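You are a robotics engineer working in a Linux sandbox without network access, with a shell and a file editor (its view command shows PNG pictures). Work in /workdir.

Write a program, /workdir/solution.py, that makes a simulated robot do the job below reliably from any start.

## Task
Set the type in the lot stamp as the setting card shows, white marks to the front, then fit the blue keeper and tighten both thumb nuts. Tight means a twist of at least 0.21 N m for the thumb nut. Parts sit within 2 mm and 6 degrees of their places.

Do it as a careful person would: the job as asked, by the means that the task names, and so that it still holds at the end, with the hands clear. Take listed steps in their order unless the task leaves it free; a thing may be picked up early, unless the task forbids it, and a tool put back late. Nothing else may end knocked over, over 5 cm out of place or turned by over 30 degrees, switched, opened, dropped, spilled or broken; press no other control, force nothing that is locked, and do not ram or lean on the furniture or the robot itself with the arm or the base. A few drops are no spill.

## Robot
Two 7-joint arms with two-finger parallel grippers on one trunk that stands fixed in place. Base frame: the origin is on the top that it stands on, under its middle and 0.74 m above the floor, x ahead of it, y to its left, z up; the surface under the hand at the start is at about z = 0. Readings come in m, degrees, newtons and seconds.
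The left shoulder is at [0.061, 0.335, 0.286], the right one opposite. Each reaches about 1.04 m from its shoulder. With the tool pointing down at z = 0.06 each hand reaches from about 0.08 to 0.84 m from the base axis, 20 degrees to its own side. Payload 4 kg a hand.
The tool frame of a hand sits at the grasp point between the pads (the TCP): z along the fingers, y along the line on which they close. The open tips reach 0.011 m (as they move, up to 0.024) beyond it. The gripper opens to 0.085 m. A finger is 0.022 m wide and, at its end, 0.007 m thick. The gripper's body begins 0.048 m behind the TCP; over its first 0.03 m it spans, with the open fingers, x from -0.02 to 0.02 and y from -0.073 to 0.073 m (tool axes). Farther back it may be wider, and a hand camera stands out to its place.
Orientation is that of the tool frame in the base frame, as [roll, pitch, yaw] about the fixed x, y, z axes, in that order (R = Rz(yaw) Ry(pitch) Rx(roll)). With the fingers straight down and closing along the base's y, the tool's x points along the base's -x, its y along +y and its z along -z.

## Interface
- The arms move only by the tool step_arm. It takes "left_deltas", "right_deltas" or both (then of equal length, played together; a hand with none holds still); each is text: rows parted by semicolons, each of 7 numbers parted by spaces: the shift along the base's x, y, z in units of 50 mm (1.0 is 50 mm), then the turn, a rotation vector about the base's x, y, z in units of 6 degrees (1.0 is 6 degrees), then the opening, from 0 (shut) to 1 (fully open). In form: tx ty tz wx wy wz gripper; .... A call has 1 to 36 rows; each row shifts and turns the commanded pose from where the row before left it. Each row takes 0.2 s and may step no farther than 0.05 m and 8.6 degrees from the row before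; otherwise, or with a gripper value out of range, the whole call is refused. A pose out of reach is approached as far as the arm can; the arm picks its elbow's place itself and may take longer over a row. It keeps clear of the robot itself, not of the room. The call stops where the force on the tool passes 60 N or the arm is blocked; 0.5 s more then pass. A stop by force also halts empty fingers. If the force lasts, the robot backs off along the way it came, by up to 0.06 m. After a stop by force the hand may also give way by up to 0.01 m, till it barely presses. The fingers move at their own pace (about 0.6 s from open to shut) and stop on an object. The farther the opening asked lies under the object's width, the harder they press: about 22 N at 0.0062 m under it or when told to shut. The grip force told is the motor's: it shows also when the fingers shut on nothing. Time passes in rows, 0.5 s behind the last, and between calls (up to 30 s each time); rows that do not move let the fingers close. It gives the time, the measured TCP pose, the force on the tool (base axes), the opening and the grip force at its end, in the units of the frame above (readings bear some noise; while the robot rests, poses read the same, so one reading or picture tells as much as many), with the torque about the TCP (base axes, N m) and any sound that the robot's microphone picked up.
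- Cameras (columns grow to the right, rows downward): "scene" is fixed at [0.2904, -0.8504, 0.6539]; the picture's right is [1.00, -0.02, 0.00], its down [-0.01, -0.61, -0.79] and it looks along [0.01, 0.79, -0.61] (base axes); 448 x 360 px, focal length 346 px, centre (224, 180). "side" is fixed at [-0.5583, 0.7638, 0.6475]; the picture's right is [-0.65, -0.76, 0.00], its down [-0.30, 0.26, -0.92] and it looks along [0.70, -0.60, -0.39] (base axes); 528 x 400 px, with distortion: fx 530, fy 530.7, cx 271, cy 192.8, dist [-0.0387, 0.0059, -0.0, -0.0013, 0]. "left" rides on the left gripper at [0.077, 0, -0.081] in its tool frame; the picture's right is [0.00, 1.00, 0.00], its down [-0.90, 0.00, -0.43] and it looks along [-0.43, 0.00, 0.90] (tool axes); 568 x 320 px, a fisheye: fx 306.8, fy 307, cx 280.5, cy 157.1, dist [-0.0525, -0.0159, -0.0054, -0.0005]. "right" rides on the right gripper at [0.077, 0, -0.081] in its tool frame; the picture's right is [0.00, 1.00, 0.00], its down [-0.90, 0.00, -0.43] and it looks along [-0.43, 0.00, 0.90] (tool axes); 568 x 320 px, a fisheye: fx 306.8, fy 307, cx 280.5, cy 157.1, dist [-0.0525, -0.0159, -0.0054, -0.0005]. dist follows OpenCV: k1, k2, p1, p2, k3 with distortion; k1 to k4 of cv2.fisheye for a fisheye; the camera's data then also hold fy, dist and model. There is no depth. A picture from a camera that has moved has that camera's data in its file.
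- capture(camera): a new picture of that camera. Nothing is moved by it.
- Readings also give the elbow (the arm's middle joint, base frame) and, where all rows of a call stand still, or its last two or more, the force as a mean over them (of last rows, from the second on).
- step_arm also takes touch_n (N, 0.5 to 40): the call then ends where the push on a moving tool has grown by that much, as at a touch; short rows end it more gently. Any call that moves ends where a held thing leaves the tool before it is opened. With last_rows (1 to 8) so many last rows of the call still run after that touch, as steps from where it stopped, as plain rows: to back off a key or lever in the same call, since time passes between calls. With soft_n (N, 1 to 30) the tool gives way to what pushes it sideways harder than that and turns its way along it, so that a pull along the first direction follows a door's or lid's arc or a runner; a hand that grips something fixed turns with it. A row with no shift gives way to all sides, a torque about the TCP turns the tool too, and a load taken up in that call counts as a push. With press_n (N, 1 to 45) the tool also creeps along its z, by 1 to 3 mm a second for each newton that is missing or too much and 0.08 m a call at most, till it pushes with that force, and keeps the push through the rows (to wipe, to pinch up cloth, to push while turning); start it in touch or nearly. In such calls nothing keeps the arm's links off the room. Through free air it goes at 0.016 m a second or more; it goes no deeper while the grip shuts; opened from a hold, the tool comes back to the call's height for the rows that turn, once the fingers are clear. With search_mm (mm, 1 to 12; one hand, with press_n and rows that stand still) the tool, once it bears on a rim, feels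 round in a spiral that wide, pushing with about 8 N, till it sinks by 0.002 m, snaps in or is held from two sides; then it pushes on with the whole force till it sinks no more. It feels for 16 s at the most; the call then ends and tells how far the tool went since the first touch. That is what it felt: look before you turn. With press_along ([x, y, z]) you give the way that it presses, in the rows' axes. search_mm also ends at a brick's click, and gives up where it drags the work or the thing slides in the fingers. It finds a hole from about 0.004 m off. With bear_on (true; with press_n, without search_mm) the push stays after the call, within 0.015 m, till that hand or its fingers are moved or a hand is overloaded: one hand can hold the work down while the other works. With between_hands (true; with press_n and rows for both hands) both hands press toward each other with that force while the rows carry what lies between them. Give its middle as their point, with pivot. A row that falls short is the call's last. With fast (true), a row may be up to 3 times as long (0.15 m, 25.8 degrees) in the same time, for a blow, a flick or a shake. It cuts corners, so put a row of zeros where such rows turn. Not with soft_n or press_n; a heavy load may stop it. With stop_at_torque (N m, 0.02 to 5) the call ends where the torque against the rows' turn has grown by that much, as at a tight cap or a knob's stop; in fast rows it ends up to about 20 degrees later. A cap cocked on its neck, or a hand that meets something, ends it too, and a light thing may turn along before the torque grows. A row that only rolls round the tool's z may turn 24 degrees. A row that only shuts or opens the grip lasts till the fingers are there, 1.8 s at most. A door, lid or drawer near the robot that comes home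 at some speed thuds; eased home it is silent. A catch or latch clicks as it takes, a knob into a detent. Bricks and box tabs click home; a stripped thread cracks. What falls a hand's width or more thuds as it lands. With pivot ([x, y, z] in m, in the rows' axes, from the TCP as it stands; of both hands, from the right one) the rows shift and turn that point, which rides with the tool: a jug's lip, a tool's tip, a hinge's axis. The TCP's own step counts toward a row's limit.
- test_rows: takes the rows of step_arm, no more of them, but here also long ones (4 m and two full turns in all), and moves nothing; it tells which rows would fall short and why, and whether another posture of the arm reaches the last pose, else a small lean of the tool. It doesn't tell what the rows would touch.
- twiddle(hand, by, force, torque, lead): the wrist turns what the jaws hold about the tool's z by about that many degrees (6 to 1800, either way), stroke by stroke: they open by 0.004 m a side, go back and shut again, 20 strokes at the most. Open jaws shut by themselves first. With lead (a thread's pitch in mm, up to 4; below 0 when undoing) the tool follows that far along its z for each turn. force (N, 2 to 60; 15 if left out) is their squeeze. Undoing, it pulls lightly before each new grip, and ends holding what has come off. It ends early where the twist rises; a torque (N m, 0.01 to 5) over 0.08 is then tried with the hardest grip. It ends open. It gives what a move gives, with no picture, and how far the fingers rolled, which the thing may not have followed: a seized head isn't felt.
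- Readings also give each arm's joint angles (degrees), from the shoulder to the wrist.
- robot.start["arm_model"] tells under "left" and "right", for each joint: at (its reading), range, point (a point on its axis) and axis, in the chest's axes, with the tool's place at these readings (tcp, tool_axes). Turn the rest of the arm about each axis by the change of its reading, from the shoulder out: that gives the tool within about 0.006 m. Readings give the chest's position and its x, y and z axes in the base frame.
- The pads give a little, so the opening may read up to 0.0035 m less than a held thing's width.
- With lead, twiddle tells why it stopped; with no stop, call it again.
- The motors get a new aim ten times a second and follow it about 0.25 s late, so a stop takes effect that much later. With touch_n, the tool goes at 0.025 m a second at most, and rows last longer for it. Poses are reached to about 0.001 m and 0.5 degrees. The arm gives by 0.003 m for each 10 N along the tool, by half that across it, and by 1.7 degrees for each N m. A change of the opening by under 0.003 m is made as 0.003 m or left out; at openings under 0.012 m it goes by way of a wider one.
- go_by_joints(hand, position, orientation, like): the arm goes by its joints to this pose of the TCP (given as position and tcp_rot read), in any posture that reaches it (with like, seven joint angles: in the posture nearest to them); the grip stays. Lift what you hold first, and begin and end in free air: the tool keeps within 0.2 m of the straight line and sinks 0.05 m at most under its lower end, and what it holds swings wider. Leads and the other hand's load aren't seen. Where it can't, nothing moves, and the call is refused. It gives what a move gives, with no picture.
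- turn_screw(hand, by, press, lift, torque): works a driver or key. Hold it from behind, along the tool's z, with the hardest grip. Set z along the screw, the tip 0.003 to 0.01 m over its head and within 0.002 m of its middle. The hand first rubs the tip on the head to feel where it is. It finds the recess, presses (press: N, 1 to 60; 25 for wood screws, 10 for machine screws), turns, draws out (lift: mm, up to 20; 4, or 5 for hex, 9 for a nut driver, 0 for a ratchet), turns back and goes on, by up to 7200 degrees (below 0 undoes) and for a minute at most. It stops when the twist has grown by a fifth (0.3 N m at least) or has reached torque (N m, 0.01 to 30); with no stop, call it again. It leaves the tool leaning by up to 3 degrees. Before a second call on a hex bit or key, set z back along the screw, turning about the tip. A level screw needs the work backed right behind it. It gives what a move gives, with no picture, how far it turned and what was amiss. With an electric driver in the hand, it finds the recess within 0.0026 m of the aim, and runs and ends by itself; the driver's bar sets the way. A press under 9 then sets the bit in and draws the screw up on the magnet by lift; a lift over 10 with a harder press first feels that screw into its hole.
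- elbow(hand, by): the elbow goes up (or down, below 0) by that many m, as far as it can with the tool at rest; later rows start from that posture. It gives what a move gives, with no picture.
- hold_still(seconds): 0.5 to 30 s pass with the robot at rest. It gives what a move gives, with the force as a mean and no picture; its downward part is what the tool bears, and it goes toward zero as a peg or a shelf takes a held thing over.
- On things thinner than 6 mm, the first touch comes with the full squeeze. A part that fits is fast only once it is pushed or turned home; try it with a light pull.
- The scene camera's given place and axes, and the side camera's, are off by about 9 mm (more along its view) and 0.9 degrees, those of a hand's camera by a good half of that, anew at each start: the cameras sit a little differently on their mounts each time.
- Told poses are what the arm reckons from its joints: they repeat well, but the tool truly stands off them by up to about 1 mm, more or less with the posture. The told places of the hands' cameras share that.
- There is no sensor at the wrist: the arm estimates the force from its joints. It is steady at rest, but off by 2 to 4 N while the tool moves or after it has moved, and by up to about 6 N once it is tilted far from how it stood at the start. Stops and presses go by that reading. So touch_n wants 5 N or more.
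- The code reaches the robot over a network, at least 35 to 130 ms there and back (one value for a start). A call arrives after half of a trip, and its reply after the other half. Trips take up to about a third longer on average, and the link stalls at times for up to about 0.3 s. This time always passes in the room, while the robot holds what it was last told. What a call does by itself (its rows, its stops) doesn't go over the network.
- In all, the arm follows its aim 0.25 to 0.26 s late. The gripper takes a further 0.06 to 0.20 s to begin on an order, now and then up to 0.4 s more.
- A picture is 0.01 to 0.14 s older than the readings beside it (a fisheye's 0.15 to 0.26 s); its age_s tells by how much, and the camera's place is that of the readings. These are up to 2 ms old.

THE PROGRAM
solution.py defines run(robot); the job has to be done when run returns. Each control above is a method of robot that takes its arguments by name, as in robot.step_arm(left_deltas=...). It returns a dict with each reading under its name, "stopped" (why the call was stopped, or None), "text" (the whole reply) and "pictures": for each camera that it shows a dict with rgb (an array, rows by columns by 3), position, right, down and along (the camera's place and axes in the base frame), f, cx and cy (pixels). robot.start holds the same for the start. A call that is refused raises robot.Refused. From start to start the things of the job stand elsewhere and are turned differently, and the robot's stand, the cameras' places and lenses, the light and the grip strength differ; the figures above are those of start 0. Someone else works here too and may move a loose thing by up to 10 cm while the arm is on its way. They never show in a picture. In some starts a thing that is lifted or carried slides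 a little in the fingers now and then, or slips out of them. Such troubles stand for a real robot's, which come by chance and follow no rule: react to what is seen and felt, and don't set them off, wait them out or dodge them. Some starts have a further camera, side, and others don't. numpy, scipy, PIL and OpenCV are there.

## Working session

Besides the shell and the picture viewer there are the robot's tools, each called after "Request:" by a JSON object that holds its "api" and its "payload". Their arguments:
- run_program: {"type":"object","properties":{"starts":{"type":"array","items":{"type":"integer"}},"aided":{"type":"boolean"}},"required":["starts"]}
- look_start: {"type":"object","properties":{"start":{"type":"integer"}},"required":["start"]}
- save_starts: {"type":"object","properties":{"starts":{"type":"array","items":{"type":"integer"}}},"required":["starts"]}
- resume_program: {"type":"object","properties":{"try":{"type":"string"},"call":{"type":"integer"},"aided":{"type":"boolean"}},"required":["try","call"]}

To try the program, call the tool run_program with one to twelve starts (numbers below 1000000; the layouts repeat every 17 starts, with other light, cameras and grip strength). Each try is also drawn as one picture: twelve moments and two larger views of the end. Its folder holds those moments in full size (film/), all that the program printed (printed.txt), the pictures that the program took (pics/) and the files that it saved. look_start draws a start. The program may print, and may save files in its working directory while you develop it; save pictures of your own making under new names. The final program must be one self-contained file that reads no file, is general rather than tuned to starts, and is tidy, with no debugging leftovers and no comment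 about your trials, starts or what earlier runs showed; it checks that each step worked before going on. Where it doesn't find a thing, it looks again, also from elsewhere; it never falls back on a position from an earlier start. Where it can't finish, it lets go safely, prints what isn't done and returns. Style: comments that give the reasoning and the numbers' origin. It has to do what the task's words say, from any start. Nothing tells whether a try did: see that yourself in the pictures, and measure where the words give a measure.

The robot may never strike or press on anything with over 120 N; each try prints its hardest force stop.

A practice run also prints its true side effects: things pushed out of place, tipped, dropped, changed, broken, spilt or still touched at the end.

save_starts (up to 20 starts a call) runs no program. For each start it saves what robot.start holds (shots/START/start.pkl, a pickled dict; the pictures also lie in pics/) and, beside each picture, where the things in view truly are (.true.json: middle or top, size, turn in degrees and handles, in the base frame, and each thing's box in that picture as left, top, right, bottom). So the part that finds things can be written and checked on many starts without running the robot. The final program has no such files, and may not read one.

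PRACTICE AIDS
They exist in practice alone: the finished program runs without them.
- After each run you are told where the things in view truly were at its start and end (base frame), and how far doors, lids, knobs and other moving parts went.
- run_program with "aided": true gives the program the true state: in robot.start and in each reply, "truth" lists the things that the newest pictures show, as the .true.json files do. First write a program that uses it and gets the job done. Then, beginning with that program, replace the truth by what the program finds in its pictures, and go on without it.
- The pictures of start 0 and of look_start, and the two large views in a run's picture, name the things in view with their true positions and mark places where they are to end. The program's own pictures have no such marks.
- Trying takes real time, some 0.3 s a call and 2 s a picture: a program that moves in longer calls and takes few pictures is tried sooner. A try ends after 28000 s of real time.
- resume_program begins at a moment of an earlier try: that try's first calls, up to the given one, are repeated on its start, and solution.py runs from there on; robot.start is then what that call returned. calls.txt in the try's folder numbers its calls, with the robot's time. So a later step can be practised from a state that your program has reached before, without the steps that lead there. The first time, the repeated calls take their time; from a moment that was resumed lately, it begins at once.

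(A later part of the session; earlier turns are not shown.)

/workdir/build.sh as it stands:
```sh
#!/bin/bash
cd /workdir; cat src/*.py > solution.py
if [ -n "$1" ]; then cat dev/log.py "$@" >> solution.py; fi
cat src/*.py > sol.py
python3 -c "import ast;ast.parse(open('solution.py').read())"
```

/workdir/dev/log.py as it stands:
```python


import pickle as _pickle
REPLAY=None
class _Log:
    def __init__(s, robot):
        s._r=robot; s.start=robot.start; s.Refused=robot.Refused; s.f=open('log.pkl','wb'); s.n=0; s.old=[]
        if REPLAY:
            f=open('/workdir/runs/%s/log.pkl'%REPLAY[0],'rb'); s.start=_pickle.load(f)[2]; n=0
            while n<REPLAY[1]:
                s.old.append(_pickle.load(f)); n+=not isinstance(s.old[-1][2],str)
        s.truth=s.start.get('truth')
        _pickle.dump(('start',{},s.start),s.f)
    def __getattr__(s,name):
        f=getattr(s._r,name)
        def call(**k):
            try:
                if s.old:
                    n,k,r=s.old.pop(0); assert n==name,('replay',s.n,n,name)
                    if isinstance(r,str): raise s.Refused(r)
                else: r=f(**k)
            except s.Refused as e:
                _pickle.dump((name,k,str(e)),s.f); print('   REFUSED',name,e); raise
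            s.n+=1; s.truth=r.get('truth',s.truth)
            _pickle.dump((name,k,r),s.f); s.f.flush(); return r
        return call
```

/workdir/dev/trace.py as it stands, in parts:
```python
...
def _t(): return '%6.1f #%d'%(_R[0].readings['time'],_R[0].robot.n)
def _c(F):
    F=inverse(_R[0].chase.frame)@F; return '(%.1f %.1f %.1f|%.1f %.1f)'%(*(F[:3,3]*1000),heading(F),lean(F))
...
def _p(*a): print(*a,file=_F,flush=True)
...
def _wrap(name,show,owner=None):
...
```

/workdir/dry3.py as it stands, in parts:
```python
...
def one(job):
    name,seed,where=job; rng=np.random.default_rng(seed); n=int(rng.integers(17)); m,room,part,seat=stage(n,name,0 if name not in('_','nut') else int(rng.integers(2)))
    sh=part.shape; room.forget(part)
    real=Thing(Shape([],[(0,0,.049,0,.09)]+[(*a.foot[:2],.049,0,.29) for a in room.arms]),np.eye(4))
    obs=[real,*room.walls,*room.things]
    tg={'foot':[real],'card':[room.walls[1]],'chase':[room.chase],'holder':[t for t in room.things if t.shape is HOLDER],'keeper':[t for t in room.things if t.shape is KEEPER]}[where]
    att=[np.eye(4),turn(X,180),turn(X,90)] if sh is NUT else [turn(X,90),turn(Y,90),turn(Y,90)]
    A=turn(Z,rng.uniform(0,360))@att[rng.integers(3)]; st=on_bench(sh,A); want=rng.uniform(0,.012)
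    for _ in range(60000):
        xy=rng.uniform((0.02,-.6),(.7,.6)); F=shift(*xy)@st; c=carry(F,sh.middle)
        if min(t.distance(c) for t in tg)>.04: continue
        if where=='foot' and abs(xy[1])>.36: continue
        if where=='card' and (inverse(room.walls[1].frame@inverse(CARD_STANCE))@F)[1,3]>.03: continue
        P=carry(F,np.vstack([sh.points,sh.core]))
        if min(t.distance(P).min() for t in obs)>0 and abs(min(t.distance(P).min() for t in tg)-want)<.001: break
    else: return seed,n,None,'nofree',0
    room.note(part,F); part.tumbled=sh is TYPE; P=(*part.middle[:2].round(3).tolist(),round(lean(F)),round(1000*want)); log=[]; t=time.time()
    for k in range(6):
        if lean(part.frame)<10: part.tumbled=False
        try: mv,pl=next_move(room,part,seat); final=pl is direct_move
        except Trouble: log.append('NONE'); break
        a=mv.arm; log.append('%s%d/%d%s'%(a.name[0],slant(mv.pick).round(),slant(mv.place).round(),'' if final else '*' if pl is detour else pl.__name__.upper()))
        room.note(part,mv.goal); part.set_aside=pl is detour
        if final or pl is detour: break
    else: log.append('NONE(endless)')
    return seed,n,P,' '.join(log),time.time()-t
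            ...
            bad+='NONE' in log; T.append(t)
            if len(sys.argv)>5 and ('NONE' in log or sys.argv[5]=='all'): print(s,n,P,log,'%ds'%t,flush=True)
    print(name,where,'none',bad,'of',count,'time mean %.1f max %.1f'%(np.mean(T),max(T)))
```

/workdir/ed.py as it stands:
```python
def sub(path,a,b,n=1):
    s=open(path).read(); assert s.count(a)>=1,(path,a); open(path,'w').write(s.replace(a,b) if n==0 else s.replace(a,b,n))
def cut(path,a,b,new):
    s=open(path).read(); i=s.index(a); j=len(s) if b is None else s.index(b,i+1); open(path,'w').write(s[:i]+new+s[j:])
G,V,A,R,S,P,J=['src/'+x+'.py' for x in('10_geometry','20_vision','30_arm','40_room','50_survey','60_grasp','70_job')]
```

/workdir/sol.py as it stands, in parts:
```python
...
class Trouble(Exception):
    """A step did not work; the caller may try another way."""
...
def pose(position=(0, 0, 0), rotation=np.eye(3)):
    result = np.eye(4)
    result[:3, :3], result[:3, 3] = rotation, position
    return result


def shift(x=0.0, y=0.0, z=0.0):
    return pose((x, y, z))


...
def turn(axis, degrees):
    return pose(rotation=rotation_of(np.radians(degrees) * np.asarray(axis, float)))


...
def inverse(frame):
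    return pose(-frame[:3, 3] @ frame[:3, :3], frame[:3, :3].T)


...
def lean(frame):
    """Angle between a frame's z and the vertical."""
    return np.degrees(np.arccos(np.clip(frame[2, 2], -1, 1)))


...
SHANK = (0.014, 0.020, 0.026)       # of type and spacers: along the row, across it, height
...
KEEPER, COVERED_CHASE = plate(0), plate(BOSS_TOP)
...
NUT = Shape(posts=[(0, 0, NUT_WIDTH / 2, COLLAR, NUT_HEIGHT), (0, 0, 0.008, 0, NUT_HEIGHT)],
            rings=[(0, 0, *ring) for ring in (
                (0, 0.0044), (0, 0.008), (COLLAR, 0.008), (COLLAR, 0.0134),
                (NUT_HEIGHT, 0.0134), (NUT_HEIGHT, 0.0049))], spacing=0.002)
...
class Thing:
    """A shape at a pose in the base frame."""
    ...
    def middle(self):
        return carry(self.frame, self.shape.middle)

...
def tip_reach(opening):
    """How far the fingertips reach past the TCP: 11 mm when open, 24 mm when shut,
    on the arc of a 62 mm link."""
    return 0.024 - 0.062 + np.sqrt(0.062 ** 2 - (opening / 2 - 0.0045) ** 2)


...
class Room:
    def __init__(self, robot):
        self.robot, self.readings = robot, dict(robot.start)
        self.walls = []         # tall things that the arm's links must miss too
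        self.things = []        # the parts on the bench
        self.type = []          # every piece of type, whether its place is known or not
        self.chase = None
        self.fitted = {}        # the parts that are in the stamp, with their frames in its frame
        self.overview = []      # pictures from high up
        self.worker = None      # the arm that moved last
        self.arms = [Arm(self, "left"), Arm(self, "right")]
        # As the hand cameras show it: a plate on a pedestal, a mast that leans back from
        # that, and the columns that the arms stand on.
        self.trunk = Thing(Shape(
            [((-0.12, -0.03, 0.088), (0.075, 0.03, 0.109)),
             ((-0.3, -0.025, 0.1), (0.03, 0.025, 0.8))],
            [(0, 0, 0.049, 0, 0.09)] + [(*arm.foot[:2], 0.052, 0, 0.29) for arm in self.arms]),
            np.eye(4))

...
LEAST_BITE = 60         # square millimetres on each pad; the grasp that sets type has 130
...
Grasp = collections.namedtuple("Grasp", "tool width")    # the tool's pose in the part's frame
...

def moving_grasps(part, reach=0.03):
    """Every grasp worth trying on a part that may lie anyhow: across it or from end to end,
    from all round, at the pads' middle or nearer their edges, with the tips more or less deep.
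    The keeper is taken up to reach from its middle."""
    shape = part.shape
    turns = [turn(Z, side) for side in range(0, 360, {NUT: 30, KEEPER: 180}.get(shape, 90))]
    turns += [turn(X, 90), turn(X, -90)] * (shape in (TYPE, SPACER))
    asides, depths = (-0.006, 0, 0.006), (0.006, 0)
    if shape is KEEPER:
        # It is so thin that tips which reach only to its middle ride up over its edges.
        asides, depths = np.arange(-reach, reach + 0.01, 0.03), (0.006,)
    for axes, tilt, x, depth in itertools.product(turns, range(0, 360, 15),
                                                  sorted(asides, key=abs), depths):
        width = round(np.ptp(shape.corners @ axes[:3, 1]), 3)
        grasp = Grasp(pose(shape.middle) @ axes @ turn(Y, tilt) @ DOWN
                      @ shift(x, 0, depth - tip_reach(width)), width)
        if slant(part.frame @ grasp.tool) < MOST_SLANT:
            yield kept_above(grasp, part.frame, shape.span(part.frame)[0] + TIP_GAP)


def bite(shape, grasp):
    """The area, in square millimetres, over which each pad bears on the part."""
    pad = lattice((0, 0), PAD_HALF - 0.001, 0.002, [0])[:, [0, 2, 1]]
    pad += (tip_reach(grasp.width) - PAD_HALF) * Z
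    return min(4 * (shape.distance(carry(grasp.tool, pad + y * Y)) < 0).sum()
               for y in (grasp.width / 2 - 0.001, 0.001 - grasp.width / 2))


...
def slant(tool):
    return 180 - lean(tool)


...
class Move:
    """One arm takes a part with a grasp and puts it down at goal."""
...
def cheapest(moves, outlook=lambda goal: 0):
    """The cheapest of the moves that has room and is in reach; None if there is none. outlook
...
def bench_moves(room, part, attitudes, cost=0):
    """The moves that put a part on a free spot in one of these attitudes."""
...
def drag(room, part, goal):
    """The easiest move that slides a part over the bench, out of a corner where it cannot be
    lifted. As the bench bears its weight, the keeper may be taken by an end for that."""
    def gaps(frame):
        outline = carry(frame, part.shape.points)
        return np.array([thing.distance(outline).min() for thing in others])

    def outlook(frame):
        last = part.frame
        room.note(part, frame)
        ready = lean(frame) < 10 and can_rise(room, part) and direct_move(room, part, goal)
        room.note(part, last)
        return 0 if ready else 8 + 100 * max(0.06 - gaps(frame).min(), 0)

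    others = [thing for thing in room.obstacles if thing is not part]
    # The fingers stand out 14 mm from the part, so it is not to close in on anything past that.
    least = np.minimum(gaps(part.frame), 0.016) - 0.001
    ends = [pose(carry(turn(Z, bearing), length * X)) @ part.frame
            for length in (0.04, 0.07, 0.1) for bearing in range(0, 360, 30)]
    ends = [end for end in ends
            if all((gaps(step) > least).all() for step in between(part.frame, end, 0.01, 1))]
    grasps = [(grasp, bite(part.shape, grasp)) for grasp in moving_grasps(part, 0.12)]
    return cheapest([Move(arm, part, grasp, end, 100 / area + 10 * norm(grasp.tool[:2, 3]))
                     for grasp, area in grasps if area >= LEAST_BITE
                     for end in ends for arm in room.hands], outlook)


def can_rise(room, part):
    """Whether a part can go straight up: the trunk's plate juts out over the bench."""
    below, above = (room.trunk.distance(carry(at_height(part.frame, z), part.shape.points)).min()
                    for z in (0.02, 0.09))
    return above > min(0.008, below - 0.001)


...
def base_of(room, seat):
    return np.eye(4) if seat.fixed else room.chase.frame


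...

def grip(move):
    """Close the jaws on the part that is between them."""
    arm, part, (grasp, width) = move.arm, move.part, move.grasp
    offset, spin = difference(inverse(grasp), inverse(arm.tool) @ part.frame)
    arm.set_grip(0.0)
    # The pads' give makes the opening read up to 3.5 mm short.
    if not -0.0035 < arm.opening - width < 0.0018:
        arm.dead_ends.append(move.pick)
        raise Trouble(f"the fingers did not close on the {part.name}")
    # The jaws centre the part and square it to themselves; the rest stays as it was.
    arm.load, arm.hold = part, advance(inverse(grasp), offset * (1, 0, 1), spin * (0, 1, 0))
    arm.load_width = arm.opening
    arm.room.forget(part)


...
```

```bash
cd /workdir && export OMP_NUM_THREADS=1 OPENBLAS_NUM_THREADS=1; cat > e.py <<'EOF'
from ed import *
sub(R,'(*arm.foot[:2], 0.052, 0, 0.29)','(*arm.foot[:2], 0.046, 0, 0.29)')
EOF
python3 e.py; ./build.sh dev/trace.py; sed -i 's/\[(\*a.foot\[:2\],.049,0,.29) for a in room.arms\]/[(*a.foot[:2],.047,0,.29) for a in room.arms]/' dry3.py; python3 dry3.py 3 40 0 foot all; sed -i 's/asides, depths = (-0.006, 0, 0.006), (0.006, 0)$/asides, depths = (-0.006, 0, 0.006), (0.006, 0, -0.006)/' sol.py;  python3 dry3.py 3 40 0 foot v
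```

```text
0 14 (0.052, 0.041, 90, 0) NONE 2s
1 8 (0.123, -0.359, 90, 2) r60/30* 1s
2 14 (0.074, -0.022, 90, 10) NONE 2s
3 13 (0.129, 0.295, 90, 10) r60/30* 1s
4 12 (0.061, -0.261, 90, 12) NONE 4s
5 11 (0.056, 0.036, 90, 6) NONE 1s
6 7 (0.063, 0.018, 90, 4) NONE 1s
7 16 (0.134, 0.308, 90, 9) r60/30* 1s
8 12 (0.068, 0.259, 90, 4) NONE 4s
9 7 (0.055, -0.052, 90, 7) l30/30DRAG r15/15* 5s
10 13 (0.073, 0.254, 90, 10) NONE 3s
11 2 (0.036, 0.066, 90, 7) NONE 3s
12 10 (0.064, 0.017, 90, 2) NONE 1s
13 15 (0.061, 0.034, 90, 10) NONE 1s
14 2 (0.129, 0.298, 90, 8) r30/30* 2s
15 15 (0.1, -0.278, 90, 4) NONE 2s
16 9 (0.11, 0.284, 90, 1) r30/30* 1s
17 12 (0.133, 0.346, 90, 7) NONE 3s
18 15 (0.058, 0.043, 90, 3) NONE 1s
19 10 (0.131, 0.319, 90, 3) l60/30* 0s
20 15 (0.113, -0.346, 90, 1) NONE 3s
21 5 (0.072, 0.03, 90, 9) NONE 1s
22 13 (0.054, -0.027, 90, 1) NONE 1s
23 0 (0.125, 0.352, 90, 2) NONE 3s
24 6 (0.103, -0.27, 90, 7) r60/30* 1s
25 8 (0.042, 0.056, 90, 3) NONE 3s
26 14 (0.117, 0.316, 90, 1) NONE 3s
27 0 (0.059, 0.262, 90, 1) r45/45* 3s
28 11 (0.075, -0.028, 90, 9) NONE 1s
29 15 (0.067, -0.257, 90, 6) NONE 5s
30 1 (0.098, -0.273, 90, 1) r45/45* 1s
31 9 (0.118, -0.282, 90, 8) r60/30* 1s
32 14 (0.066, -0.026, 90, 5) NONE 1s
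33 14 (0.048, 0.063, 90, 11) NONE 3s
34 1 (0.108, 0.298, 90, 3) NONE 3s
35 1 (0.059, 0.26, 90, 11) NONE 4s
36 6 (0.111, -0.272, 90, 11) r60/30* 2s
37 2 (0.047, 0.263, 90, 1) NONE 3s
38 4 (0.117, -0.281, 90, 9) NONE 3s
39 16 (0.058, -0.037, 90, 2) NONE 1s
3 foot none 28 of 40 time mean 2.7 max 5.9
0 14 (0.052, 0.041, 90, 0) NONE 2s
2 14 (0.074, -0.022, 90, 10) NONE 2s
4 12 (0.061, -0.261, 90, 12) NONE 5s
5 11 (0.056, 0.036, 90, 6) NONE 2s
6 7 (0.063, 0.018, 90, 4) NONE 2s
8 12 (0.068, 0.259, 90, 4) NONE 7s
10 13 (0.073, 0.254, 90, 10) NONE 5s
11 2 (0.036, 0.066, 90, 7) NONE 5s
12 10 (0.064, 0.017, 90, 2) NONE 2s
13 15 (0.061, 0.034, 90, 10) NONE 2s
15 15 (0.1, -0.278, 90, 4) NONE 4s
17 12 (0.133, 0.346, 90, 7) NONE 4s
18 15 (0.058, 0.043, 90, 3) NONE 2s
20 15 (0.113, -0.346, 90, 1) NONE 5s
21 5 (0.072, 0.03, 90, 9) NONE 2s
22 13 (0.054, -0.027, 90, 1) NONE 1s
25 8 (0.042, 0.056, 90, 3) NONE 5s
26 14 (0.117, 0.316, 90, 1) NONE 4s
28 11 (0.075, -0.028, 90, 9) NONE 2s
29 15 (0.067, -0.257, 90, 6) NONE 7s
32 14 (0.066, -0.026, 90, 5) NONE 2s
33 14 (0.048, 0.063, 90, 11) NONE 4s
34 1 (0.108, 0.298, 90, 3) NONE 5s
35 1 (0.059, 0.26, 90, 11) NONE 4s
37 2 (0.047, 0.263, 90, 1) NONE 4s
38 4 (0.117, -0.281, 90, 9) NONE 4s
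39 16 (0.058, -0.037, 90, 2) NONE 1s
3 foot none 27 of 40 time mean 3.6 max 9.6
```

```bash
cd /workdir && for r in $(ls runs | cut -c1-3 | sort -u | tail -32); do a=$(cat runs/$r*/trace.txt 2>/dev/null | grep -c " relocate $"); b=$(grep -l "no way to take" runs/$r*/trace.txt 2>/dev/null | tr '\n' ' '); c=$(cat runs/$r*/trace.txt 2>/dev/null | grep -c "DROP"); d=$(cat runs/$r*/trace.txt 2>/dev/null | grep -c ">>>.*slipped out"); echo $r n=$(ls -d runs/$r* | wc -l) reloc=$a forced=$c slipped=$d $b; done
```

```text
027 n=4 reloc=16 forced=0 slipped=0 runs/027_start2/trace.txt
028 n=2 reloc=0 forced=19 slipped=0
029 n=4 reloc=0 forced=0 slipped=0
030 n=4 reloc=3 forced=0 slipped=0 runs/030_start10/trace.txt
031 n=4 reloc=7 forced=0 slipped=5
032 n=1 reloc=0 forced=0 slipped=0
033 n=1 reloc=0 forced=0 slipped=0
034 n=1 reloc=0 forced=0 slipped=0
035 n=4 reloc=9 forced=0 slipped=10
036 n=4 reloc=1 forced=0 slipped=0
037 n=8 reloc=9 forced=0 slipped=7 runs/037_start23/trace.txt runs/037_start29/trace.txt
038 n=1 reloc=0 forced=0 slipped=0
039 n=5 reloc=12 forced=0 slipped=14
040 n=6 reloc=0 forced=55 slipped=0
041 n=4 reloc=24 forced=24 slipped=25
042 n=4 reloc=0 forced=0 slipped=0
043 n=2 reloc=0 forced=0 slipped=0
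044 n=4 reloc=0 forced=0 slipped=0
045 n=3 reloc=12 forced=0 slipped=0
046 n=8 reloc=6 forced=0 slipped=4
047 n=4 reloc=13 forced=0 slipped=8
048 n=4 reloc=32 forced=24 slipped=29
049 n=12 reloc=11 forced=0 slipped=7 runs/049_start48/trace.txt
050 n=1 reloc=1 forced=0 slipped=0
051 n=1 reloc=1 forced=0 slipped=0
052 n=1 reloc=1 forced=0 slipped=0
053 n=12 reloc=3 forced=0 slipped=2
054 n=1 reloc=1 forced=0 slipped=0
055 n=12 reloc=31 forced=0 slipped=16
056 n=1 reloc=9 forced=0 slipped=5
057 n=6 reloc=86 forced=63 slipped=74 runs/057_start10/trace.txt
058 n=1 reloc=0 forced=0 slipped=0
```

```bash
cd /workdir && export OMP_NUM_THREADS=1 OPENBLAS_NUM_THREADS=1; ./build.sh dev/trace.py; cat >> sol.py <<'EOF'


def jostle(room, part, goal):
    """The easiest move that squares a small part to the jaws, when it lies askew against
    something and no grasp that suits it has room."""
    moves = []
    for skew in (15, -15, 30, -30, 45):
        squared = Thing(part.shape, pose(part.middle) @ turn(Z, skew) @ pose(-part.middle) @ part.frame)
        for grasp in moving_grasps(squared):
            tool, area = inverse(part.frame) @ squared.frame @ grasp.tool, bite(part.shape, grasp)
            width = round(np.ptp(part.shape.corners @ tool[:3, 1]), 3)
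            tool = tool @ shift(z=tip_reach(grasp.width) - tip_reach(width))
            moves += [Move(arm, part, Grasp(tool, width), part.frame, 100 / area + abs(skew) / 20)
                      for arm in room.hands if area >= LEAST_BITE]
    return cheapest(moves)


def next_move(room, part, seat):
    rises, ready = can_rise(room, part), lean(part.frame) < 10 and not part.tumbled
    for planner, applies in (direct_move, rises and ready), (detour, rises), (drag, True), (jostle, True):
        move = applies and planner(room, part, base_of(room, seat) @ seat.frame)
        if move:
            return move, planner
    raise Trouble(f"there is no way to take the {part.name}")
EOF
sed -i 's/if final or pl is detour: break/if final or pl is detour or pl.__name__=="jostle": break/' dry3.py; sed -i "s/('NONE' in log or sys.argv/('NONE' in log or 'JOS' in log or sys.argv/" dry3.py
python3 dry3.py 3 40 0 foot v; for w in card chase holder keeper; do timeout 150 python3 dry3.py 3 40 0 $w v; done
```

```text
0 14 (0.052, 0.041, 90, 0) NONE 8s
2 14 (0.074, -0.022, 90, 10) NONE 9s
4 12 (0.061, -0.261, 90, 12) NONE 11s
5 11 (0.056, 0.036, 90, 6) NONE 8s
6 7 (0.063, 0.018, 90, 4) NONE 8s
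8 12 (0.068, 0.259, 90, 4) r30/30JOSTLE 11s
10 13 (0.073, 0.254, 90, 10) r30/30JOSTLE 8s
11 2 (0.036, 0.066, 90, 7) r30/30JOSTLE 9s
12 10 (0.064, 0.017, 90, 2) NONE 8s
13 15 (0.061, 0.034, 90, 10) NONE 8s
15 15 (0.1, -0.278, 90, 4) r60/60JOSTLE 10s
17 12 (0.133, 0.346, 90, 7) r30/30JOSTLE 10s
18 15 (0.058, 0.043, 90, 3) NONE 9s
20 15 (0.113, -0.346, 90, 1) NONE 12s
21 5 (0.072, 0.03, 90, 9) NONE 8s
22 13 (0.054, -0.027, 90, 1) NONE 9s
23 0 (0.125, 0.352, 90, 2) l45/45JOSTLE 11s
25 8 (0.042, 0.056, 90, 3) NONE 12s
26 14 (0.117, 0.316, 90, 1) NONE 11s
28 11 (0.075, -0.028, 90, 9) NONE 8s
29 15 (0.067, -0.257, 90, 6) r45/45JOSTLE 12s
32 14 (0.066, -0.026, 90, 5) NONE 10s
33 14 (0.048, 0.063, 90, 11) r30/30JOSTLE 9s
34 1 (0.108, 0.298, 90, 3) NONE 11s
35 1 (0.059, 0.26, 90, 11) r30/30JOSTLE 11s
37 2 (0.047, 0.263, 90, 1) NONE 10s
38 4 (0.117, -0.281, 90, 9) l30/30JOSTLE 11s
39 16 (0.058, -0.037, 90, 2) NONE 8s
3 foot none 18 of 40 time mean 7.9 max 12.7
10 13 (0.527, -0.369, 90, 10) r30/30JOSTLE 10s
14 2 (0.445, 0.175, 90, 8) r0/0JOSTLE 5s
22 13 (0.502, -0.04, 90, 1) r30/30JOSTLE 6s
37 2 (0.46, 0.215, 90, 1) r15/15JOSTLE 5s
3 card none 0 of 40 time mean 3.5 max 10.9
6 7 (0.424, 0.078, 90, 4) r0/0JOSTLE 5s
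14 2 (0.429, 0.053, 90, 8) r0/0JOSTLE 5s
22 13 (0.333, -0.114, 90, 1) r0/0JOSTLE 5s
23 0 (0.326, 0.073, 90, 2) r0/0JOSTLE 5s
27 0 (0.419, -0.045, 90, 1) r0/0JOSTLE 5s
3 chase none 0 of 40 time mean 3.7 max 6.1
12 10 (0.23, -0.007, 90, 2) l0/0JOSTLE 4s
22 13 (0.372, -0.481, 90, 1) r0/0JOSTLE 4s
27 0 (0.33, 0.204, 90, 1) r0/0JOSTLE 5s
3 holder none 0 of 40 time mean 4.0 max 9.4
3 keeper none 0 of 40 time mean 3.3 max 6.0
```

```bash
cd /workdir && export OMP_NUM_THREADS=1 OPENBLAS_NUM_THREADS=1; cat > e.py <<'EOF'
from ed import *
sub(P,'''def moving_grasps(part, reach=0.03):
''','''def moving_grasps(part, reach=0.03, skew=0):
''')
sub(P,'''    The keeper is taken up to reach from its middle."""
''','''    The keeper is taken up to reach from its middle. skew turns the hand about the vertical."""
''')
sub(P,'''    asides, depths = (-0.006, 0, 0.006), (0.006, 0)
''','''    turns = turn(part.frame[2, :3], skew) @ turns
    asides, depths = (-0.006, 0, 0.006), (0.006, 0)
''')
sub(P,'''def bite(shape, grasp):
    """The area, in square millimetres, over which each pad bears on the part."""
''','''def bite(shape, grasp, depth=0.001):
    """The area, in square millimetres, that each pad covers of the part at that depth."""
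''')
sub(P,'''for y in (grasp.width / 2 - 0.001, 0.001 - grasp.width / 2))''','''for y in (grasp.width / 2 - depth, depth - grasp.width / 2))''')
sub(P,'''    lifted. As the bench bears its weight, the keeper may be taken by an end for that."""
''','''    lifted. As the bench bears its weight, the keeper may be taken by an end for that, and a
    small part askew, by its edges."""
''')
sub(P,'''    grasps = [(grasp, bite(part.shape, grasp)) for grasp in moving_grasps(part, 0.12)]
    return cheapest([Move(arm, part, grasp, end, 100 / area + 10 * norm(grasp.tool[:2, 3]))
                     for grasp, area in grasps if area >= LEAST_BITE
                     for end in ends for arm in room.hands], outlook)
''','''    moves = []
    for skew in (0,) if part.shape is KEEPER else (0, 15, -15, 30, -30, 45):
        for grasp in moving_grasps(part, 0.12, skew):
            area = bite(part.shape, grasp, grasp.width / 2 if skew else 0.001)
            moves += [Move(arm, part, grasp, end,
                           100 / area + 10 * norm(grasp.tool[:2, 3]) + abs(skew) / 5)
                      for end in ends for arm in room.hands if area >= LEAST_BITE]
    return cheapest(moves, outlook)
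''')
sub(J,'''def grip(move):
    """Close the jaws on the part that is between them."""
''','''def grip(move, askew):
    """Close the jaws on the part that is between them. Askew, it may turn as they close."""
''')
sub(J,'''    if not -0.0035 < arm.opening - width < 0.0018:
''','''    if not (SHANK[0] if askew else width) - 0.0035 < arm.opening < width + 0.0018:
''')
sub(J,'''    grip(move)
''','''    grip(move, planner is drag)
''')
EOF
python3 e.py; ./build.sh dev/trace.py;  sed -i "s/'JOS' in log/'DRAG' in log/" dry3.py; python3 dry3.py 3 40 0 foot v; for w in card chase holder; do timeout 150 python3 dry3.py 3 30 0 $w v; done
```

```text
0 14 (0.052, 0.041, 90, 0) NONE 11s
2 14 (0.074, -0.022, 90, 10) NONE 11s
4 12 (0.061, -0.261, 90, 12) r60/60DRAG l15/15* 18s
5 11 (0.056, 0.036, 90, 6) NONE 9s
6 7 (0.063, 0.018, 90, 4) NONE 9s
8 12 (0.068, 0.259, 90, 4) r30/30DRAG r0/0* 25s
9 7 (0.055, -0.052, 90, 7) l30/30DRAG r15/15* 16s
10 13 (0.073, 0.254, 90, 10) r30/30DRAG r15/15* 29s
11 2 (0.036, 0.066, 90, 7) r30/30DRAG r30/60* 19s
12 10 (0.064, 0.017, 90, 2) NONE 10s
13 15 (0.061, 0.034, 90, 10) NONE 10s
15 15 (0.1, -0.278, 90, 4) l30/30DRAG r60/30* 21s
17 12 (0.133, 0.346, 90, 7) r30/30DRAG l60/30* 28s
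18 15 (0.058, 0.043, 90, 3) NONE 10s
20 15 (0.113, -0.346, 90, 1) NONE 11s
21 5 (0.072, 0.03, 90, 9) NONE 10s
22 13 (0.054, -0.027, 90, 1) NONE 7s
23 0 (0.125, 0.352, 90, 2) l45/45DRAG r15/15* 17s
25 8 (0.042, 0.056, 90, 3) NONE 9s
26 14 (0.117, 0.316, 90, 1) r60/60DRAG r15/15* 14s
28 11 (0.075, -0.028, 90, 9) NONE 9s
29 15 (0.067, -0.257, 90, 6) r45/45DRAG r45/45* 22s
32 14 (0.066, -0.026, 90, 5) NONE 10s
33 14 (0.048, 0.063, 90, 11) r30/30DRAG r15/15* 18s
34 1 (0.108, 0.298, 90, 3) NONE 13s
35 1 (0.059, 0.26, 90, 11) r30/30DRAG r15/15* 19s
37 2 (0.047, 0.263, 90, 1) NONE 13s
38 4 (0.117, -0.281, 90, 9) l30/30DRAG l0/0* 24s
39 16 (0.058, -0.037, 90, 2) NONE 9s
3 foot none 16 of 40 time mean 11.7 max 29.6
10 13 (0.527, -0.369, 90, 10) r30/30DRAG r0/0* 17s
14 2 (0.445, 0.175, 90, 8) r0/0DRAG NONE 16s
22 13 (0.502, -0.04, 90, 1) r0/0DRAG r30/60* 22s
3 card none 1 of 30 time mean 5.0 max 22.9
6 7 (0.424, 0.078, 90, 4) r0/0DRAG r0/0* 38s
14 2 (0.429, 0.053, 90, 8) r0/0DRAG NONE 20s
22 13 (0.333, -0.114, 90, 1) r0/0DRAG r30/60* 33s
23 0 (0.326, 0.073, 90, 2) r0/0DRAG l45/45* 44s
27 0 (0.419, -0.045, 90, 1) r0/0DRAG r0/0* 24s
3 chase none 1 of 30 time mean 8.6 max 44.7
12 10 (0.23, -0.007, 90, 2) l0/0DRAG l0/0* 25s
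22 13 (0.372, -0.481, 90, 1) r0/0DRAG r30/60* 17s
27 0 (0.33, 0.204, 90, 1) r0/0DRAG r0/0* 18s
3 holder none 0 of 30 time mean 5.2 max 25.0
```

```bash
cd /workdir && cat > dev/askew.py <<'EOF'
# dev only: lay parts down, then force drags with skewed grasps
_nm0=next_move; _mg=moving_grasps; _state={}; _rng=np.random.default_rng(); _only=[None]
def moving_grasps(part,reach=0.03,skew=0):
    if _only[0] is not None and reach>.1 and skew!=_only[0]: return []
    return _mg(part,reach,skew)
def next_move(room,part,seat):
    k=_state.get(part,0); _state[part]=k+1
    if part.shape is not KEEPER and (len(room.fitted) in(0,2,4,6,9,13)):
        if k==0 and lean(part.frame)<10:
            lying=[turn(X,90),turn(X,-90)] if _rng.random()<.5 or part.shape is NUT else [turn(Y,90),turn(Y,-90)]
            m=cheapest(bench_moves(room,part,lying))
            if m: _p(_t(),'LAY'); return m,detour
        elif k<=1:
            _only[0]=int(_rng.choice([15,-15,30,-30,45])); m=drag(room,part,room.chase.frame@seat.frame); _p(_t(),'SKEW',_only[0],m and (round(slant(m.pick)),m.grasp.width,_c(part.frame),_c(m.goal))); _only[0]=None
            if m: return m,drag
    return _nm0(room,part,seat)
_wrap('grip',lambda r,m,a:'w %.1f of %.1f'%(m.arm.opening*1000,m.grasp.width*1000) if a else None)
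EOF
./build.sh dev/trace.py dev/askew.py
```

```text
(no output)
```

Request:
{"api": "run_program", "payload": {"starts": [2,8], "aided": true}}

```text
start 2: the program ran to its end; ended at 2101 s after 902 calls; force stops 0; side effects: none; picture: runs/059_start2/film.png
truly, at the start (base frame, m): letter p type middle [0.405, -0.288, 0.027], turned -90.0 degrees; figure seven type middle [0.405, 0.354, 0.027], turned -90.0 degrees; brass spacer middle [0.341, -0.463, 0.017], turned 83.0 degrees; figure two type middle [0.295, 0.312, 0.027], turned -90.0 degrees; figure five type middle [0.295, 0.186, 0.027], turned -90.0 degrees; figure four type middle [0.295, 0.228, 0.027], turned -90.0 degrees; figure three type middle [0.295, 0.27, 0.027], turned -90.0 degrees; brass spacer middle [0.484, -0.338, 0.017], turned 83.0 degrees; letter g type middle [0.405, 0.228, 0.027], turned -90.0 degrees; letter r type middle [0.405, -0.33, 0.027], turned -90.0 degrees; letter k type middle [0.405, -0.246, 0.027], turned -90.0 degrees; figure one type middle [0.295, 0.354, 0.027], turned -90.0 degrees; keeper plate middle [0.166, 0.009, 0.004], turned 84.0 degrees; thumb nut middle [0.278, -0.147, 0.008], turned -53.0 degrees; thumb nut middle [0.329, -0.236, 0.008], turned -44.0 degrees; setting card middle [0.563, 0.087, 0.133], turned -95.0 degrees
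truly, at the end (base frame, m): letter p type middle [0.375, -0.123, 0.039], turned -90.0 degrees; figure seven type middle [0.375, -0.107, 0.039], turned -90.0 degrees; brass spacer middle [0.375, -0.005, 0.037], turned 90.0 degrees; figure two type middle [0.375, -0.073, 0.039], turned -90.0 degrees; figure five type middle [0.375, -0.056, 0.039], turned -90.0 degrees; figure four type middle [0.375, -0.039, 0.039], turned -90.0 degrees; figure three type middle [0.375, -0.021, 0.039], turned -90.0 degrees; brass spacer middle [0.375, -0.089, 0.037], turned -90.0 degrees; letter g type middle [0.375, 0.012, 0.039], turned -90.0 degrees; letter r type middle [0.375, 0.029, 0.039], turned -90.0 degrees; letter k type middle [0.375, 0.047, 0.039], turned -90.0 degrees; figure one type middle [0.375, 0.064, 0.039], turned -90.0 degrees; keeper plate middle [0.375, -0.029, 0.05], turned 90.0 degrees; thumb nut middle [0.375, 0.092, 0.062], turned -160.0 degrees; thumb nut middle [0.375, -0.152, 0.062], turned -160.0 degrees; type chase middle [0.375, -0.03, 0.033], turned -90.0 degrees
Trying again for pocket 10: the spacer is not in its place.
The stamp is set, the keeper is on and both nuts are tight.

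start 8: the program ran to its end; ended at 2421 s after 1045 calls; force stops 0; side effects: none; picture: runs/059_start8/film.png
truly, at the start (base frame, m): letter p type middle [0.405, -0.288, 0.027], turned -90.0 degrees; figure seven type middle [0.405, 0.354, 0.027], turned -90.0 degrees; brass spacer middle [0.534, -0.437, 0.017], turned -90.0 degrees; figure two type middle [0.295, 0.312, 0.027], turned -90.0 degrees; figure five type middle [0.295, 0.186, 0.027], turned -90.0 degrees; figure four type middle [0.295, 0.228, 0.027], turned -90.0 degrees; figure three type middle [0.295, 0.27, 0.027], turned -90.0 degrees; brass spacer middle [0.368, -0.213, 0.017], turned 92.0 degrees; letter g type middle [0.405, 0.228, 0.027], turned -90.0 degrees; letter r type middle [0.405, -0.33, 0.027], turned -90.0 degrees; letter k type middle [0.405, -0.246, 0.027], turned -90.0 degrees; figure one type middle [0.295, 0.354, 0.027], turned -90.0 degrees; keeper plate middle [0.24, -0.065, 0.004], turned -98.0 degrees; thumb nut middle [0.311, -0.262, 0.008], turned -87.0 degrees; thumb nut middle [0.242, -0.276, 0.008], turned -39.0 degrees; letter j type middle [0.405, 0.186, 0.027], turned -90.0 degrees
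truly, at the end (base frame, m): letter p type middle [0.375, -0.124, 0.039], turned -90.0 degrees; figure seven type middle [0.375, -0.106, 0.039], turned -90.0 degrees; brass spacer middle [0.375, -0.089, 0.037], turned 90.0 degrees; figure two type middle [0.375, -0.073, 0.039], turned -90.0 degrees; figure five type middle [0.375, -0.056, 0.039], turned -90.0 degrees; figure four type middle [0.375, -0.039, 0.039], turned -90.0 degrees; figure three type middle [0.375, -0.022, 0.039], turned -90.0 degrees; brass spacer middle [0.375, -0.005, 0.037], turned -90.0 degrees; letter g type middle [0.375, 0.012, 0.039], turned -90.0 degrees; letter r type middle [0.375, 0.029, 0.039], turned -90.0 degrees; letter k type middle [0.375, 0.046, 0.039], turned -90.0 degrees; figure one type middle [0.375, 0.063, 0.039], turned -90.0 degrees; keeper plate middle [0.376, -0.03, 0.05], turned 90.0 degrees; thumb nut middle [0.375, -0.152, 0.062], turned 154.0 degrees; thumb nut middle [0.375, 0.092, 0.062], turned 49.0 degrees; type chase middle [0.375, -0.03, 0.033], turned -90.0 degrees
Trying again for pocket 3: the piece of type does not go into its place.
Trying again for pocket 4: the piece of type is not in its place.
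Trying again for pocket 6: the piece of type does not go into its place.
Trying again for the left thumb nut: the thumb nut is not in its place.
The stamp is set, the keeper is on and both nuts are tight.
```

```bash
cd /workdir && for r in runs/059*; do echo == $r; grep -E -A7 "SKEW" $r/trace.txt | grep -v "sight_\| call " | cut -c1-170; done | head -150
```

```text
== runs/059_start2
 306.9 #160 SKEW -15 (0, np.float64(0.041), '(-139.0 -100.0 7.1|-0.0 90.0)', '(-99.0 -100.0 7.1|-0.0 90.0)')
 343.3 #164 confirm True (-138.7 -99.7 7.1|0.1 90.0) sup 0.99 like 0.98
 348.3 #168 confirm True (-139.0 -100.6 7.1|0.9 90.0) sup 0.75 like 0.99
 349.9 #169 grip w 41.5 of 41.0
 355.4 #172 next_move == pocket 1 piece of type left 30/60 DETOUR
 364.0 #176 confirm True (-98.9 -99.8 7.1|-0.4 90.0) sup 0.89 like 1.00
 368.7 #180 confirm False (-98.9 -99.8 7.1|-0.4 90.0) sup 0.77 like 0.25
 373.5 #183 lift hold (-8.5 -0.0 -29.2|0.0 59.7 0.0) w 20.1
--
 508.2 #261 SKEW 15 (0, np.float64(0.041), '(21.0 -100.0 7.0|-0.0 90.0)', '(-19.0 -100.0 7.0|-0.0 90.0)')
 543.4 #265 confirm True (21.9 -99.9 7.0|-0.2 90.0) sup 0.94 like 1.00
 548.2 #269 confirm True (21.7 -100.1 7.0|-1.0 90.0) sup 0.63 like 0.99
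 549.9 #270 grip w 41.5 of 41.0
 555.4 #273 next_move == pocket 3 piece of type left 30/60 DETOUR
 563.4 #277 confirm True (-17.0 -99.8 7.0|0.4 90.0) sup 0.95 like 0.99
 568.0 #281 confirm False (-17.0 -99.8 7.0|0.4 90.0) sup 0.81 like 0.22
 572.6 #284 lift hold (-9.6 -0.0 -29.9|0.0 59.8 0.0) w 20.1
--
 698.2 #359 SKEW -15 (0, np.float64(0.037), '(-57.0 -100.0 7.0|-0.0 90.0)', '(-97.0 -100.0 7.0|-0.0 90.0)')
 742.2 #364 confirm True (-55.8 -100.1 7.0|-0.4 90.0) sup 0.89 like 1.00
 747.0 #368 confirm True (-56.3 -100.5 7.0|-0.5 90.0) sup 0.89 like 1.00
 748.5 #369 grip w 36.9 of 37.0
 754.0 #372 next_move == pocket 5 spacer left 30/60 DETOUR
 763.0 #376 confirm True (-95.6 -100.7 7.0|0.4 90.0) sup 0.78 like 1.00
 767.6 #380 confirm True (-95.1 -100.3 7.0|-0.4 90.0) sup 0.83 like 0.74
 772.2 #383 lift hold (-9.4 -0.0 -29.7|-0.0 60.0 -0.0) w 20.1
--
 894.5 #456 SKEW -15 (0, np.float64(0.041), '(-139.0 -100.0 7.0|180.0 90.0)', '(-99.0 -100.0 7.0|180.0 90.0)')
 930.9 #460 confirm True (-138.5 -99.5 7.0|-179.9 90.0) sup 0.99 like 1.00
 935.9 #464 confirm True (-138.7 -100.0 7.0|-179.3 90.0) sup 0.81 like 1.00
 937.9 #465 grip w 41.5 of 41.0
 943.4 #468 next_move == pocket 7 piece of type left 30/60 DETOUR
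 952.1 #472 confirm True (-99.3 -99.6 7.0|179.8 90.0) sup 0.99 like 1.00
 956.8 #476 confirm False (-99.3 -99.6 7.0|179.8 90.0) sup 0.82 like 0.27
 961.6 #479 lift hold (-9.7 0.0 -29.4|-90.0 0.0 -155.9) w 20.1
--
1131.2 #579 SKEW 30 (0, np.float64(0.029), '(-57.0 -100.0 10.0|90.0 90.0)', '(-97.0 -100.0 10.0|90.0 90.0)')
1166.5 #583 confirm True (-56.8 -100.4 10.0|91.0 90.0) sup 0.89 like 1.00
1171.3 #587 confirm True (-57.2 -100.0 10.0|90.1 90.0) sup 0.81 like 0.99
1172.9 #588 grip w 13.9 of 29.0
1178.2 #591 next_move == pocket 10 spacer left 60/30 DETOUR
1186.8 #595 confirm False (-97.0 -100.6 10.0|90.1 90.0) sup 0.28 like 
1186.8 #595 reach_round TROUBLE the spacer is not in its place
1186.8 #595 >>> Trying again for pocket 10: the spacer is not in its place.
--
1509.7 #781 SKEW -15 (0, np.float64(0.03), '(48.0 -160.0 14.0|90.0 90.0)', '(48.0 -120.0 14.0|90.0 90.0)')
1543.7 #785 confirm True (48.0 -157.3 14.0|90.0 90.0) sup 0.91 like 1.00
1548.7 #789 confirm True (47.6 -157.3 14.0|90.3 90.0) sup 0.70 like 1.00
1550.2 #790 grip w 28.8 of 30.0
1555.5 #793 next_move == the left thumb nut thumb nut right 60/30 DETOUR
1569.0 #798 confirm True (49.0 -116.1 14.0|90.0 90.0) sup 0.92 like 1.00
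1574.2 #802 confirm True (49.0 -115.9 14.0|89.7 90.0) sup 0.73 like 1.00
1578.8 #805 lift hold (1.7 -0.0 -30.6|-23.4 -23.4 87.8) w 27.3
== runs/059_start8
 295.9 #153 SKEW -15 (0, np.float64(0.023), '(-99.0 -200.0 10.0|90.0 90.0)', '(-119.0 -234.6 10.0|90.0 90.0)')
 331.1 #157 confirm True (-98.6 -199.0 10.0|89.0 90.0) sup 0.81 like 0.97
 336.1 #161 confirm True (-98.7 -198.7 10.0|89.2 90.0) sup 0.75 like 0.99
 337.9 #162 grip w 13.9 of 23.0
 343.6 #165 next_move == pocket 1 piece of type left 0/0 DETOUR
 357.2 #169 confirm True (-118.1 -227.8 10.0|74.5 90.0) sup 0.88 like 1.00
 362.2 #173 confirm True (-117.7 -228.2 10.0|73.8 90.0) sup 0.72 like 0.99
 367.0 #176 lift hold (-12.1 -0.0 -18.4|69.5 69.5 69.1) w 13.9
--
 531.1 #271 SKEW -15 (0, np.float64(0.023), '(0.0 -239.0 10.0|0.0 90.0)', '(-100.0 -239.4 10.0|0.0 90.0)')
 567.8 #275 confirm True (0.4 -238.4 10.0|-0.5 90.0) sup 0.86 like 1.00
 573.1 #279 confirm True (0.8 -238.6 10.0|-0.7 90.0) sup 0.81 like 0.96
 574.9 #280 grip w 13.9 of 23.0
 583.5 #283 next_move == pocket 3 piece of type left 45/45 DETOUR
 598.9 #292 confirm True (-103.6 -238.1 10.0|-15.8 90.0) sup 0.97 like 1.00
 604.1 #296 confirm True (-104.3 -238.7 10.0|-15.9 90.0) sup 0.89 like 0.98
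--
1200.3 #614 SKEW 15 (0, np.float64(0.023), '(-80.0 -219.0 10.0|-0.0 90.0)', '(-140.6 -254.0 10.0|-0.0 90.0)')
1240.9 #619 confirm True (-80.1 -218.5 10.0|0.5 90.0) sup 0.86 like 0.93
1246.1 #623 confirm True (-80.6 -219.3 10.0|-0.0 90.0) sup 0.69 like 0.99
1247.9 #624 grip w 13.9 of 23.0
1255.1 #627 next_move == pocket 7 piece of type right 45/45 DETOUR
1265.5 #631 confirm True (-136.1 -250.1 10.0|15.7 90.0) sup 0.92 like 0.83
1271.0 #635 confirm True (-135.8 -250.4 10.0|16.0 90.0) sup 0.81 like 0.83
1276.1 #638 lift hold (17.3 -0.0 -40.7|-35.3 -35.3 84.9) w 13.9
--
1455.6 #738 SKEW 15 (0, np.float64(0.022), '(0.0 -237.0 10.0|-0.0 90.0)', '(-100.0 -237.0 10.0|-0.0 90.0)')
1482.8 #742 confirm True (-0.6 -236.2 10.0|0.7 90.0) sup 0.81 like 1.00
1487.8 #746 confirm True (-0.7 -236.4 10.0|0.1 90.0) sup 0.90 like 1.00
1489.6 #747 grip w 13.9 of 22.0
1498.1 #750 next_move == pocket 10 spacer right 45/45 DETOUR
1531.9 #758 confirm True (-95.3 -236.3 10.0|15.6 90.0) sup 0.93 like 0.98
--
1776.2 #902 SKEW -30 (0, np.float64(0.03), '(88.0 -100.0 14.0|-90.0 90.0)', '(53.3 -119.9 14.0|-90.0 90.0)')
1811.1 #906 confirm True (87.6 -102.1 14.0|-89.2 90.0) sup 0.72 like 1.00
1816.3 #910 confirm True (87.3 -102.0 14.0|-90.4 90.0) sup 0.60 like 1.00
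1818.1 #911 grip w 29.2 of 30.0
1823.9 #914 next_move == the left thumb nut thumb nut right 60/30 DETOUR
1831.6 #918 confirm False (52.1 -121.4 14.0|-90.4 90.0) sup 0.25 like 
1831.6 #918 reach_round TROUBLE the thumb nut is not in its place
1831.6 #918 >>> Trying again for the left thumb nut: the thumb nut is not in its place.
```

```bash
cd /workdir && grep -B16 -A12 "insert TROUBLE.*does not go" runs/059_start8/trace.txt | cut -c1-170; echo ======; grep -B14 -A8 "insert TROUBLE.*does not go" runs/057_start3/trace.txt | cut -c1-170
```

```text
 598.9 #292 confirm True (-103.6 -238.1 10.0|-15.8 90.0) sup 0.97 like 1.00
 604.1 #296 confirm True (-104.3 -238.7 10.0|-15.9 90.0) sup 0.89 like 0.98
 609.2 #299 lift hold (16.6 0.0 -40.7|-35.3 -35.3 84.9) w 13.9
 625.8 #306 put_down 
 625.8 #306 next_move == pocket 3 piece of type left 0/0 
 632.0 #310 confirm True (-81.2 -219.6 0.0|179.6 0.0) sup 0.92 like 0.65
 637.3 #314 confirm True (-81.1 -220.0 0.0|179.7 0.0) sup 0.87 like 0.71
 642.1 #317 lift hold (-2.1 -0.0 -38.7|0.0 -0.2 0.0) w 20.1
 650.3 #321 sight_load (-60.2 -0.5 86.6|0.2 0.4) hold (-3.9 -0.0 -38.7|0.0 -0.2 0.0) sup  like 0.81
 650.3 #321 sight_seat sup 0.86 0.90 0.90 0.89 chase (374.9, -30.1, -90.23)
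 653.4 #324 sight_load (-61.2 -3.2 36.9|0.2 0.4) hold (-6.4 -3.3 -38.7|0.0 -0.2 0.0) sup  like 0.65
 653.4 #324 sight_seat sup 0.70 0.74 0.48 0.72 chase (375.2, -30.0, -90.26)
 662.0 #326 wiggle 0.0014 (-58.7 1.4 32.8|-0.0 0.2)
 664.9 #330 sight_load (-62.1 -2.0 35.8|-0.0 0.4) hold (-8.9 -3.8 -38.7|0.0 -0.2 0.0) sup  like 0.70
 664.9 #330 sight_seat sup 0.40 0.73 0.50 0.44 chase (375.2, -30.2, -90.25)
 673.3 #332 wiggle 0.0028 (-57.5 0.8 32.7|-0.0 0.4)
 673.3 #332 insert TROUBLE the piece of type does not go into its place
 673.3 #332 >>> Trying again for pocket 3: the piece of type does not go into its place.
 690.9 #342 put_down 
 692.7 #343 free_hand 
 698.5 #347 locate_chase sup 0.97 0.98 0.98 0.98 (375.7, -30.6, -90.13)
 706.0 #351 confirm False (-80.8 -200.3 0.0|-0.1 0.0) sup 0.38 like 
 711.4 #355 look_down [-0.13 -0.23  0.  ]
 714.9 #359 look_down [-0.03 -0.17  0.  ]
 714.9 #359 sightings n=2 0.44(-75 -195 35) 0.28(-185 10 35) 0.20(85 -10 60) 0.16(105 15 12) 0.15(10 15 12)
 727.3 #367 recognise TYPE n=2 cov 0.61 sup 0.87 (-74.6 -195.8 0.0|-0.3 0.0)
 727.3 #367 seek (-74.6 -195.8 0.0|-0.3 0.0)
 727.3 #367 relocate 
 727.3 #367 recover 
--
 989.3 #493 sight_seat sup 0.57 0.81 0.51 0.45 chase (375.4, -30.1, -90.26)
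 997.7 #495 wiggle 0.0014 (-26.1 -0.4 19.4|179.8 0.2)
 999.2 #496 insert (-26.2 -0.4 19.5|179.8 0.3) F [0.4, -0.1, 1.0]
1003.2 #500 confirm True (-25.0 0.0 20.0|-0.1 0.0) sup 0.94 like 1.00
1003.2 #500 next_move == pocket 6 piece of type left 8/8 
1007.9 #504 confirm True (-299.6 -80.9 8.0|0.5 0.0) sup 0.92 like 0.87
1013.1 #508 confirm True (-299.6 -81.3 8.0|0.5 0.0) sup 0.82 like 0.86
1017.8 #511 lift hold (-1.1 -0.0 -40.1|-0.0 -7.9 0.0) w 20.1
1023.8 #515 sight_load (-10.1 0.1 85.2|0.2 0.0) hold (-2.1 0.3 -40.3|0.0 -7.9 0.0) sup  like 0.68
1023.8 #515 sight_seat sup 0.89 0.82 0.82 0.83 chase (375.3, -30.2, -90.26)
1026.9 #518 sight_load (-16.9 0.1 37.0|0.2 0.0) hold (-9.6 0.3 -41.3|0.0 -7.9 0.0) sup  like 0.62
1026.9 #518 sight_seat sup 0.32 0.80 0.46 0.37 chase (375.0, -30.1, -90.2)
1035.7 #520 wiggle 0.0014 (-8.2 0.6 33.2|-0.2 0.1)
1038.6 #524 sight_load (-9.5 0.6 30.6|0.2 0.1) hold (-9.1 0.3 -46.7|0.0 -7.9 0.0) sup  like 0.92
1038.6 #524 sight_seat sup 0.70 0.78 0.40 0.62 chase (375.4, -30.1, -90.23)
1047.5 #526 wiggle 0.0028 (-6.8 0.3 27.8|-0.2 0.3)
1047.5 #526 insert TROUBLE the piece of type does not go into its place
1047.5 #526 >>> Trying again for pocket 6: the piece of type does not go into its place.
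1065.0 #536 put_down 
1066.9 #537 free_hand 
1072.7 #541 locate_chase sup 0.84 0.97 0.97 0.97 (375.8, -30.5, -90.23)
1080.1 #545 confirm False (-80.4 -200.4 0.0|-0.0 0.0) sup 0.45 like 
1085.4 #549 look_down [-0.13 -0.23  0.  ]
1088.9 #553 look_down [-0.03 -0.17  0.  ]
1088.9 #553 sightings n=2 0.51(-70 -200 35) 0.22(10 15 12) 0.21(90 5 35) 0.19(-185 15 35) 0.17(40 15 12)
1101.1 #561 recognise TYPE n=2 cov 0.63 sup 0.93 (-70.7 -200.4 0.0|-0.1 0.0)
1101.1 #561 seek (-70.7 -200.4 0.0|-0.1 0.0)
1101.1 #561 relocate 
1101.1 #561 recover 
======
1079.6 #613 find_front (-40.1 -99.6 0.0|-90.7 0.0) 0.17 False
1079.6 #613 identify (-40.1 -99.6 0.0|-90.7 0.0) False
1079.6 #613 next_move == pocket 3 piece of type left 0/0 
1091.3 #618 confirm True (-39.7 -100.0 0.0|-89.2 0.0) sup 0.78 like 0.70
1096.3 #622 confirm True (-39.9 -99.8 0.0|-89.8 0.0) sup 0.88 like 0.76
1101.0 #625 lift hold (-3.2 -0.0 -38.8|0.0 0.0 0.0) w 20.0
1106.6 #629 sight_load (-61.0 0.6 86.0|-0.1 0.2) hold (-3.7 0.2 -38.8|0.0 0.0 0.0) sup  like 0.83
1106.6 #629 sight_seat sup 0.83 0.84 0.79 0.83 chase (374.7, -30.2, -90.18)
1109.5 #632 sight_load (-62.6 -3.6 36.9|-0.0 0.2) hold (-6.7 -3.5 -38.8|0.0 0.0 0.0) sup  like 0.54
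1109.5 #632 sight_seat sup 0.71 0.74 0.33 0.66 chase (374.6, -30.4, -90.13)
1117.8 #634 wiggle 0.0014 (-58.6 1.2 33.1|-0.2 0.4)
1120.5 #638 sight_load (-63.2 -3.5 36.0|-0.2 0.2) hold (-10.5 -6.5 -38.8|-0.0 0.0 0.0) sup  like 0.66
1120.5 #638 sight_seat sup 0.47 0.72 0.34 0.31 chase (374.8, -30.4, -90.18)
1128.8 #640 wiggle 0.0028 (-57.6 0.2 33.0|0.1 0.3)
1128.8 #640 insert TROUBLE the piece of type does not go into its place
1128.8 #640 >>> Trying again for pocket 3: the piece of type does not go into its place.
1144.3 #650 put_down 
1146.1 #651 free_hand 
1152.1 #655 locate_chase sup 0.74 0.92 0.93 0.92 (374.7, -30.2, -90.09)
1158.7 #659 confirm False (-40.0 -99.8 0.0|-0.1 0.0) sup 0.19 like 
1163.8 #663 look_down [-0.09 -0.13  0.  ]
1167.0 #667 look_down [ 0.01 -0.07  0.  ]
1167.0 #667 sightings n=2 0.32(-185 30 12) 0.31(-30 -95 12) 0.13(65 0 35) 0.11(190 30 12) 0.10(145 110 60)
```

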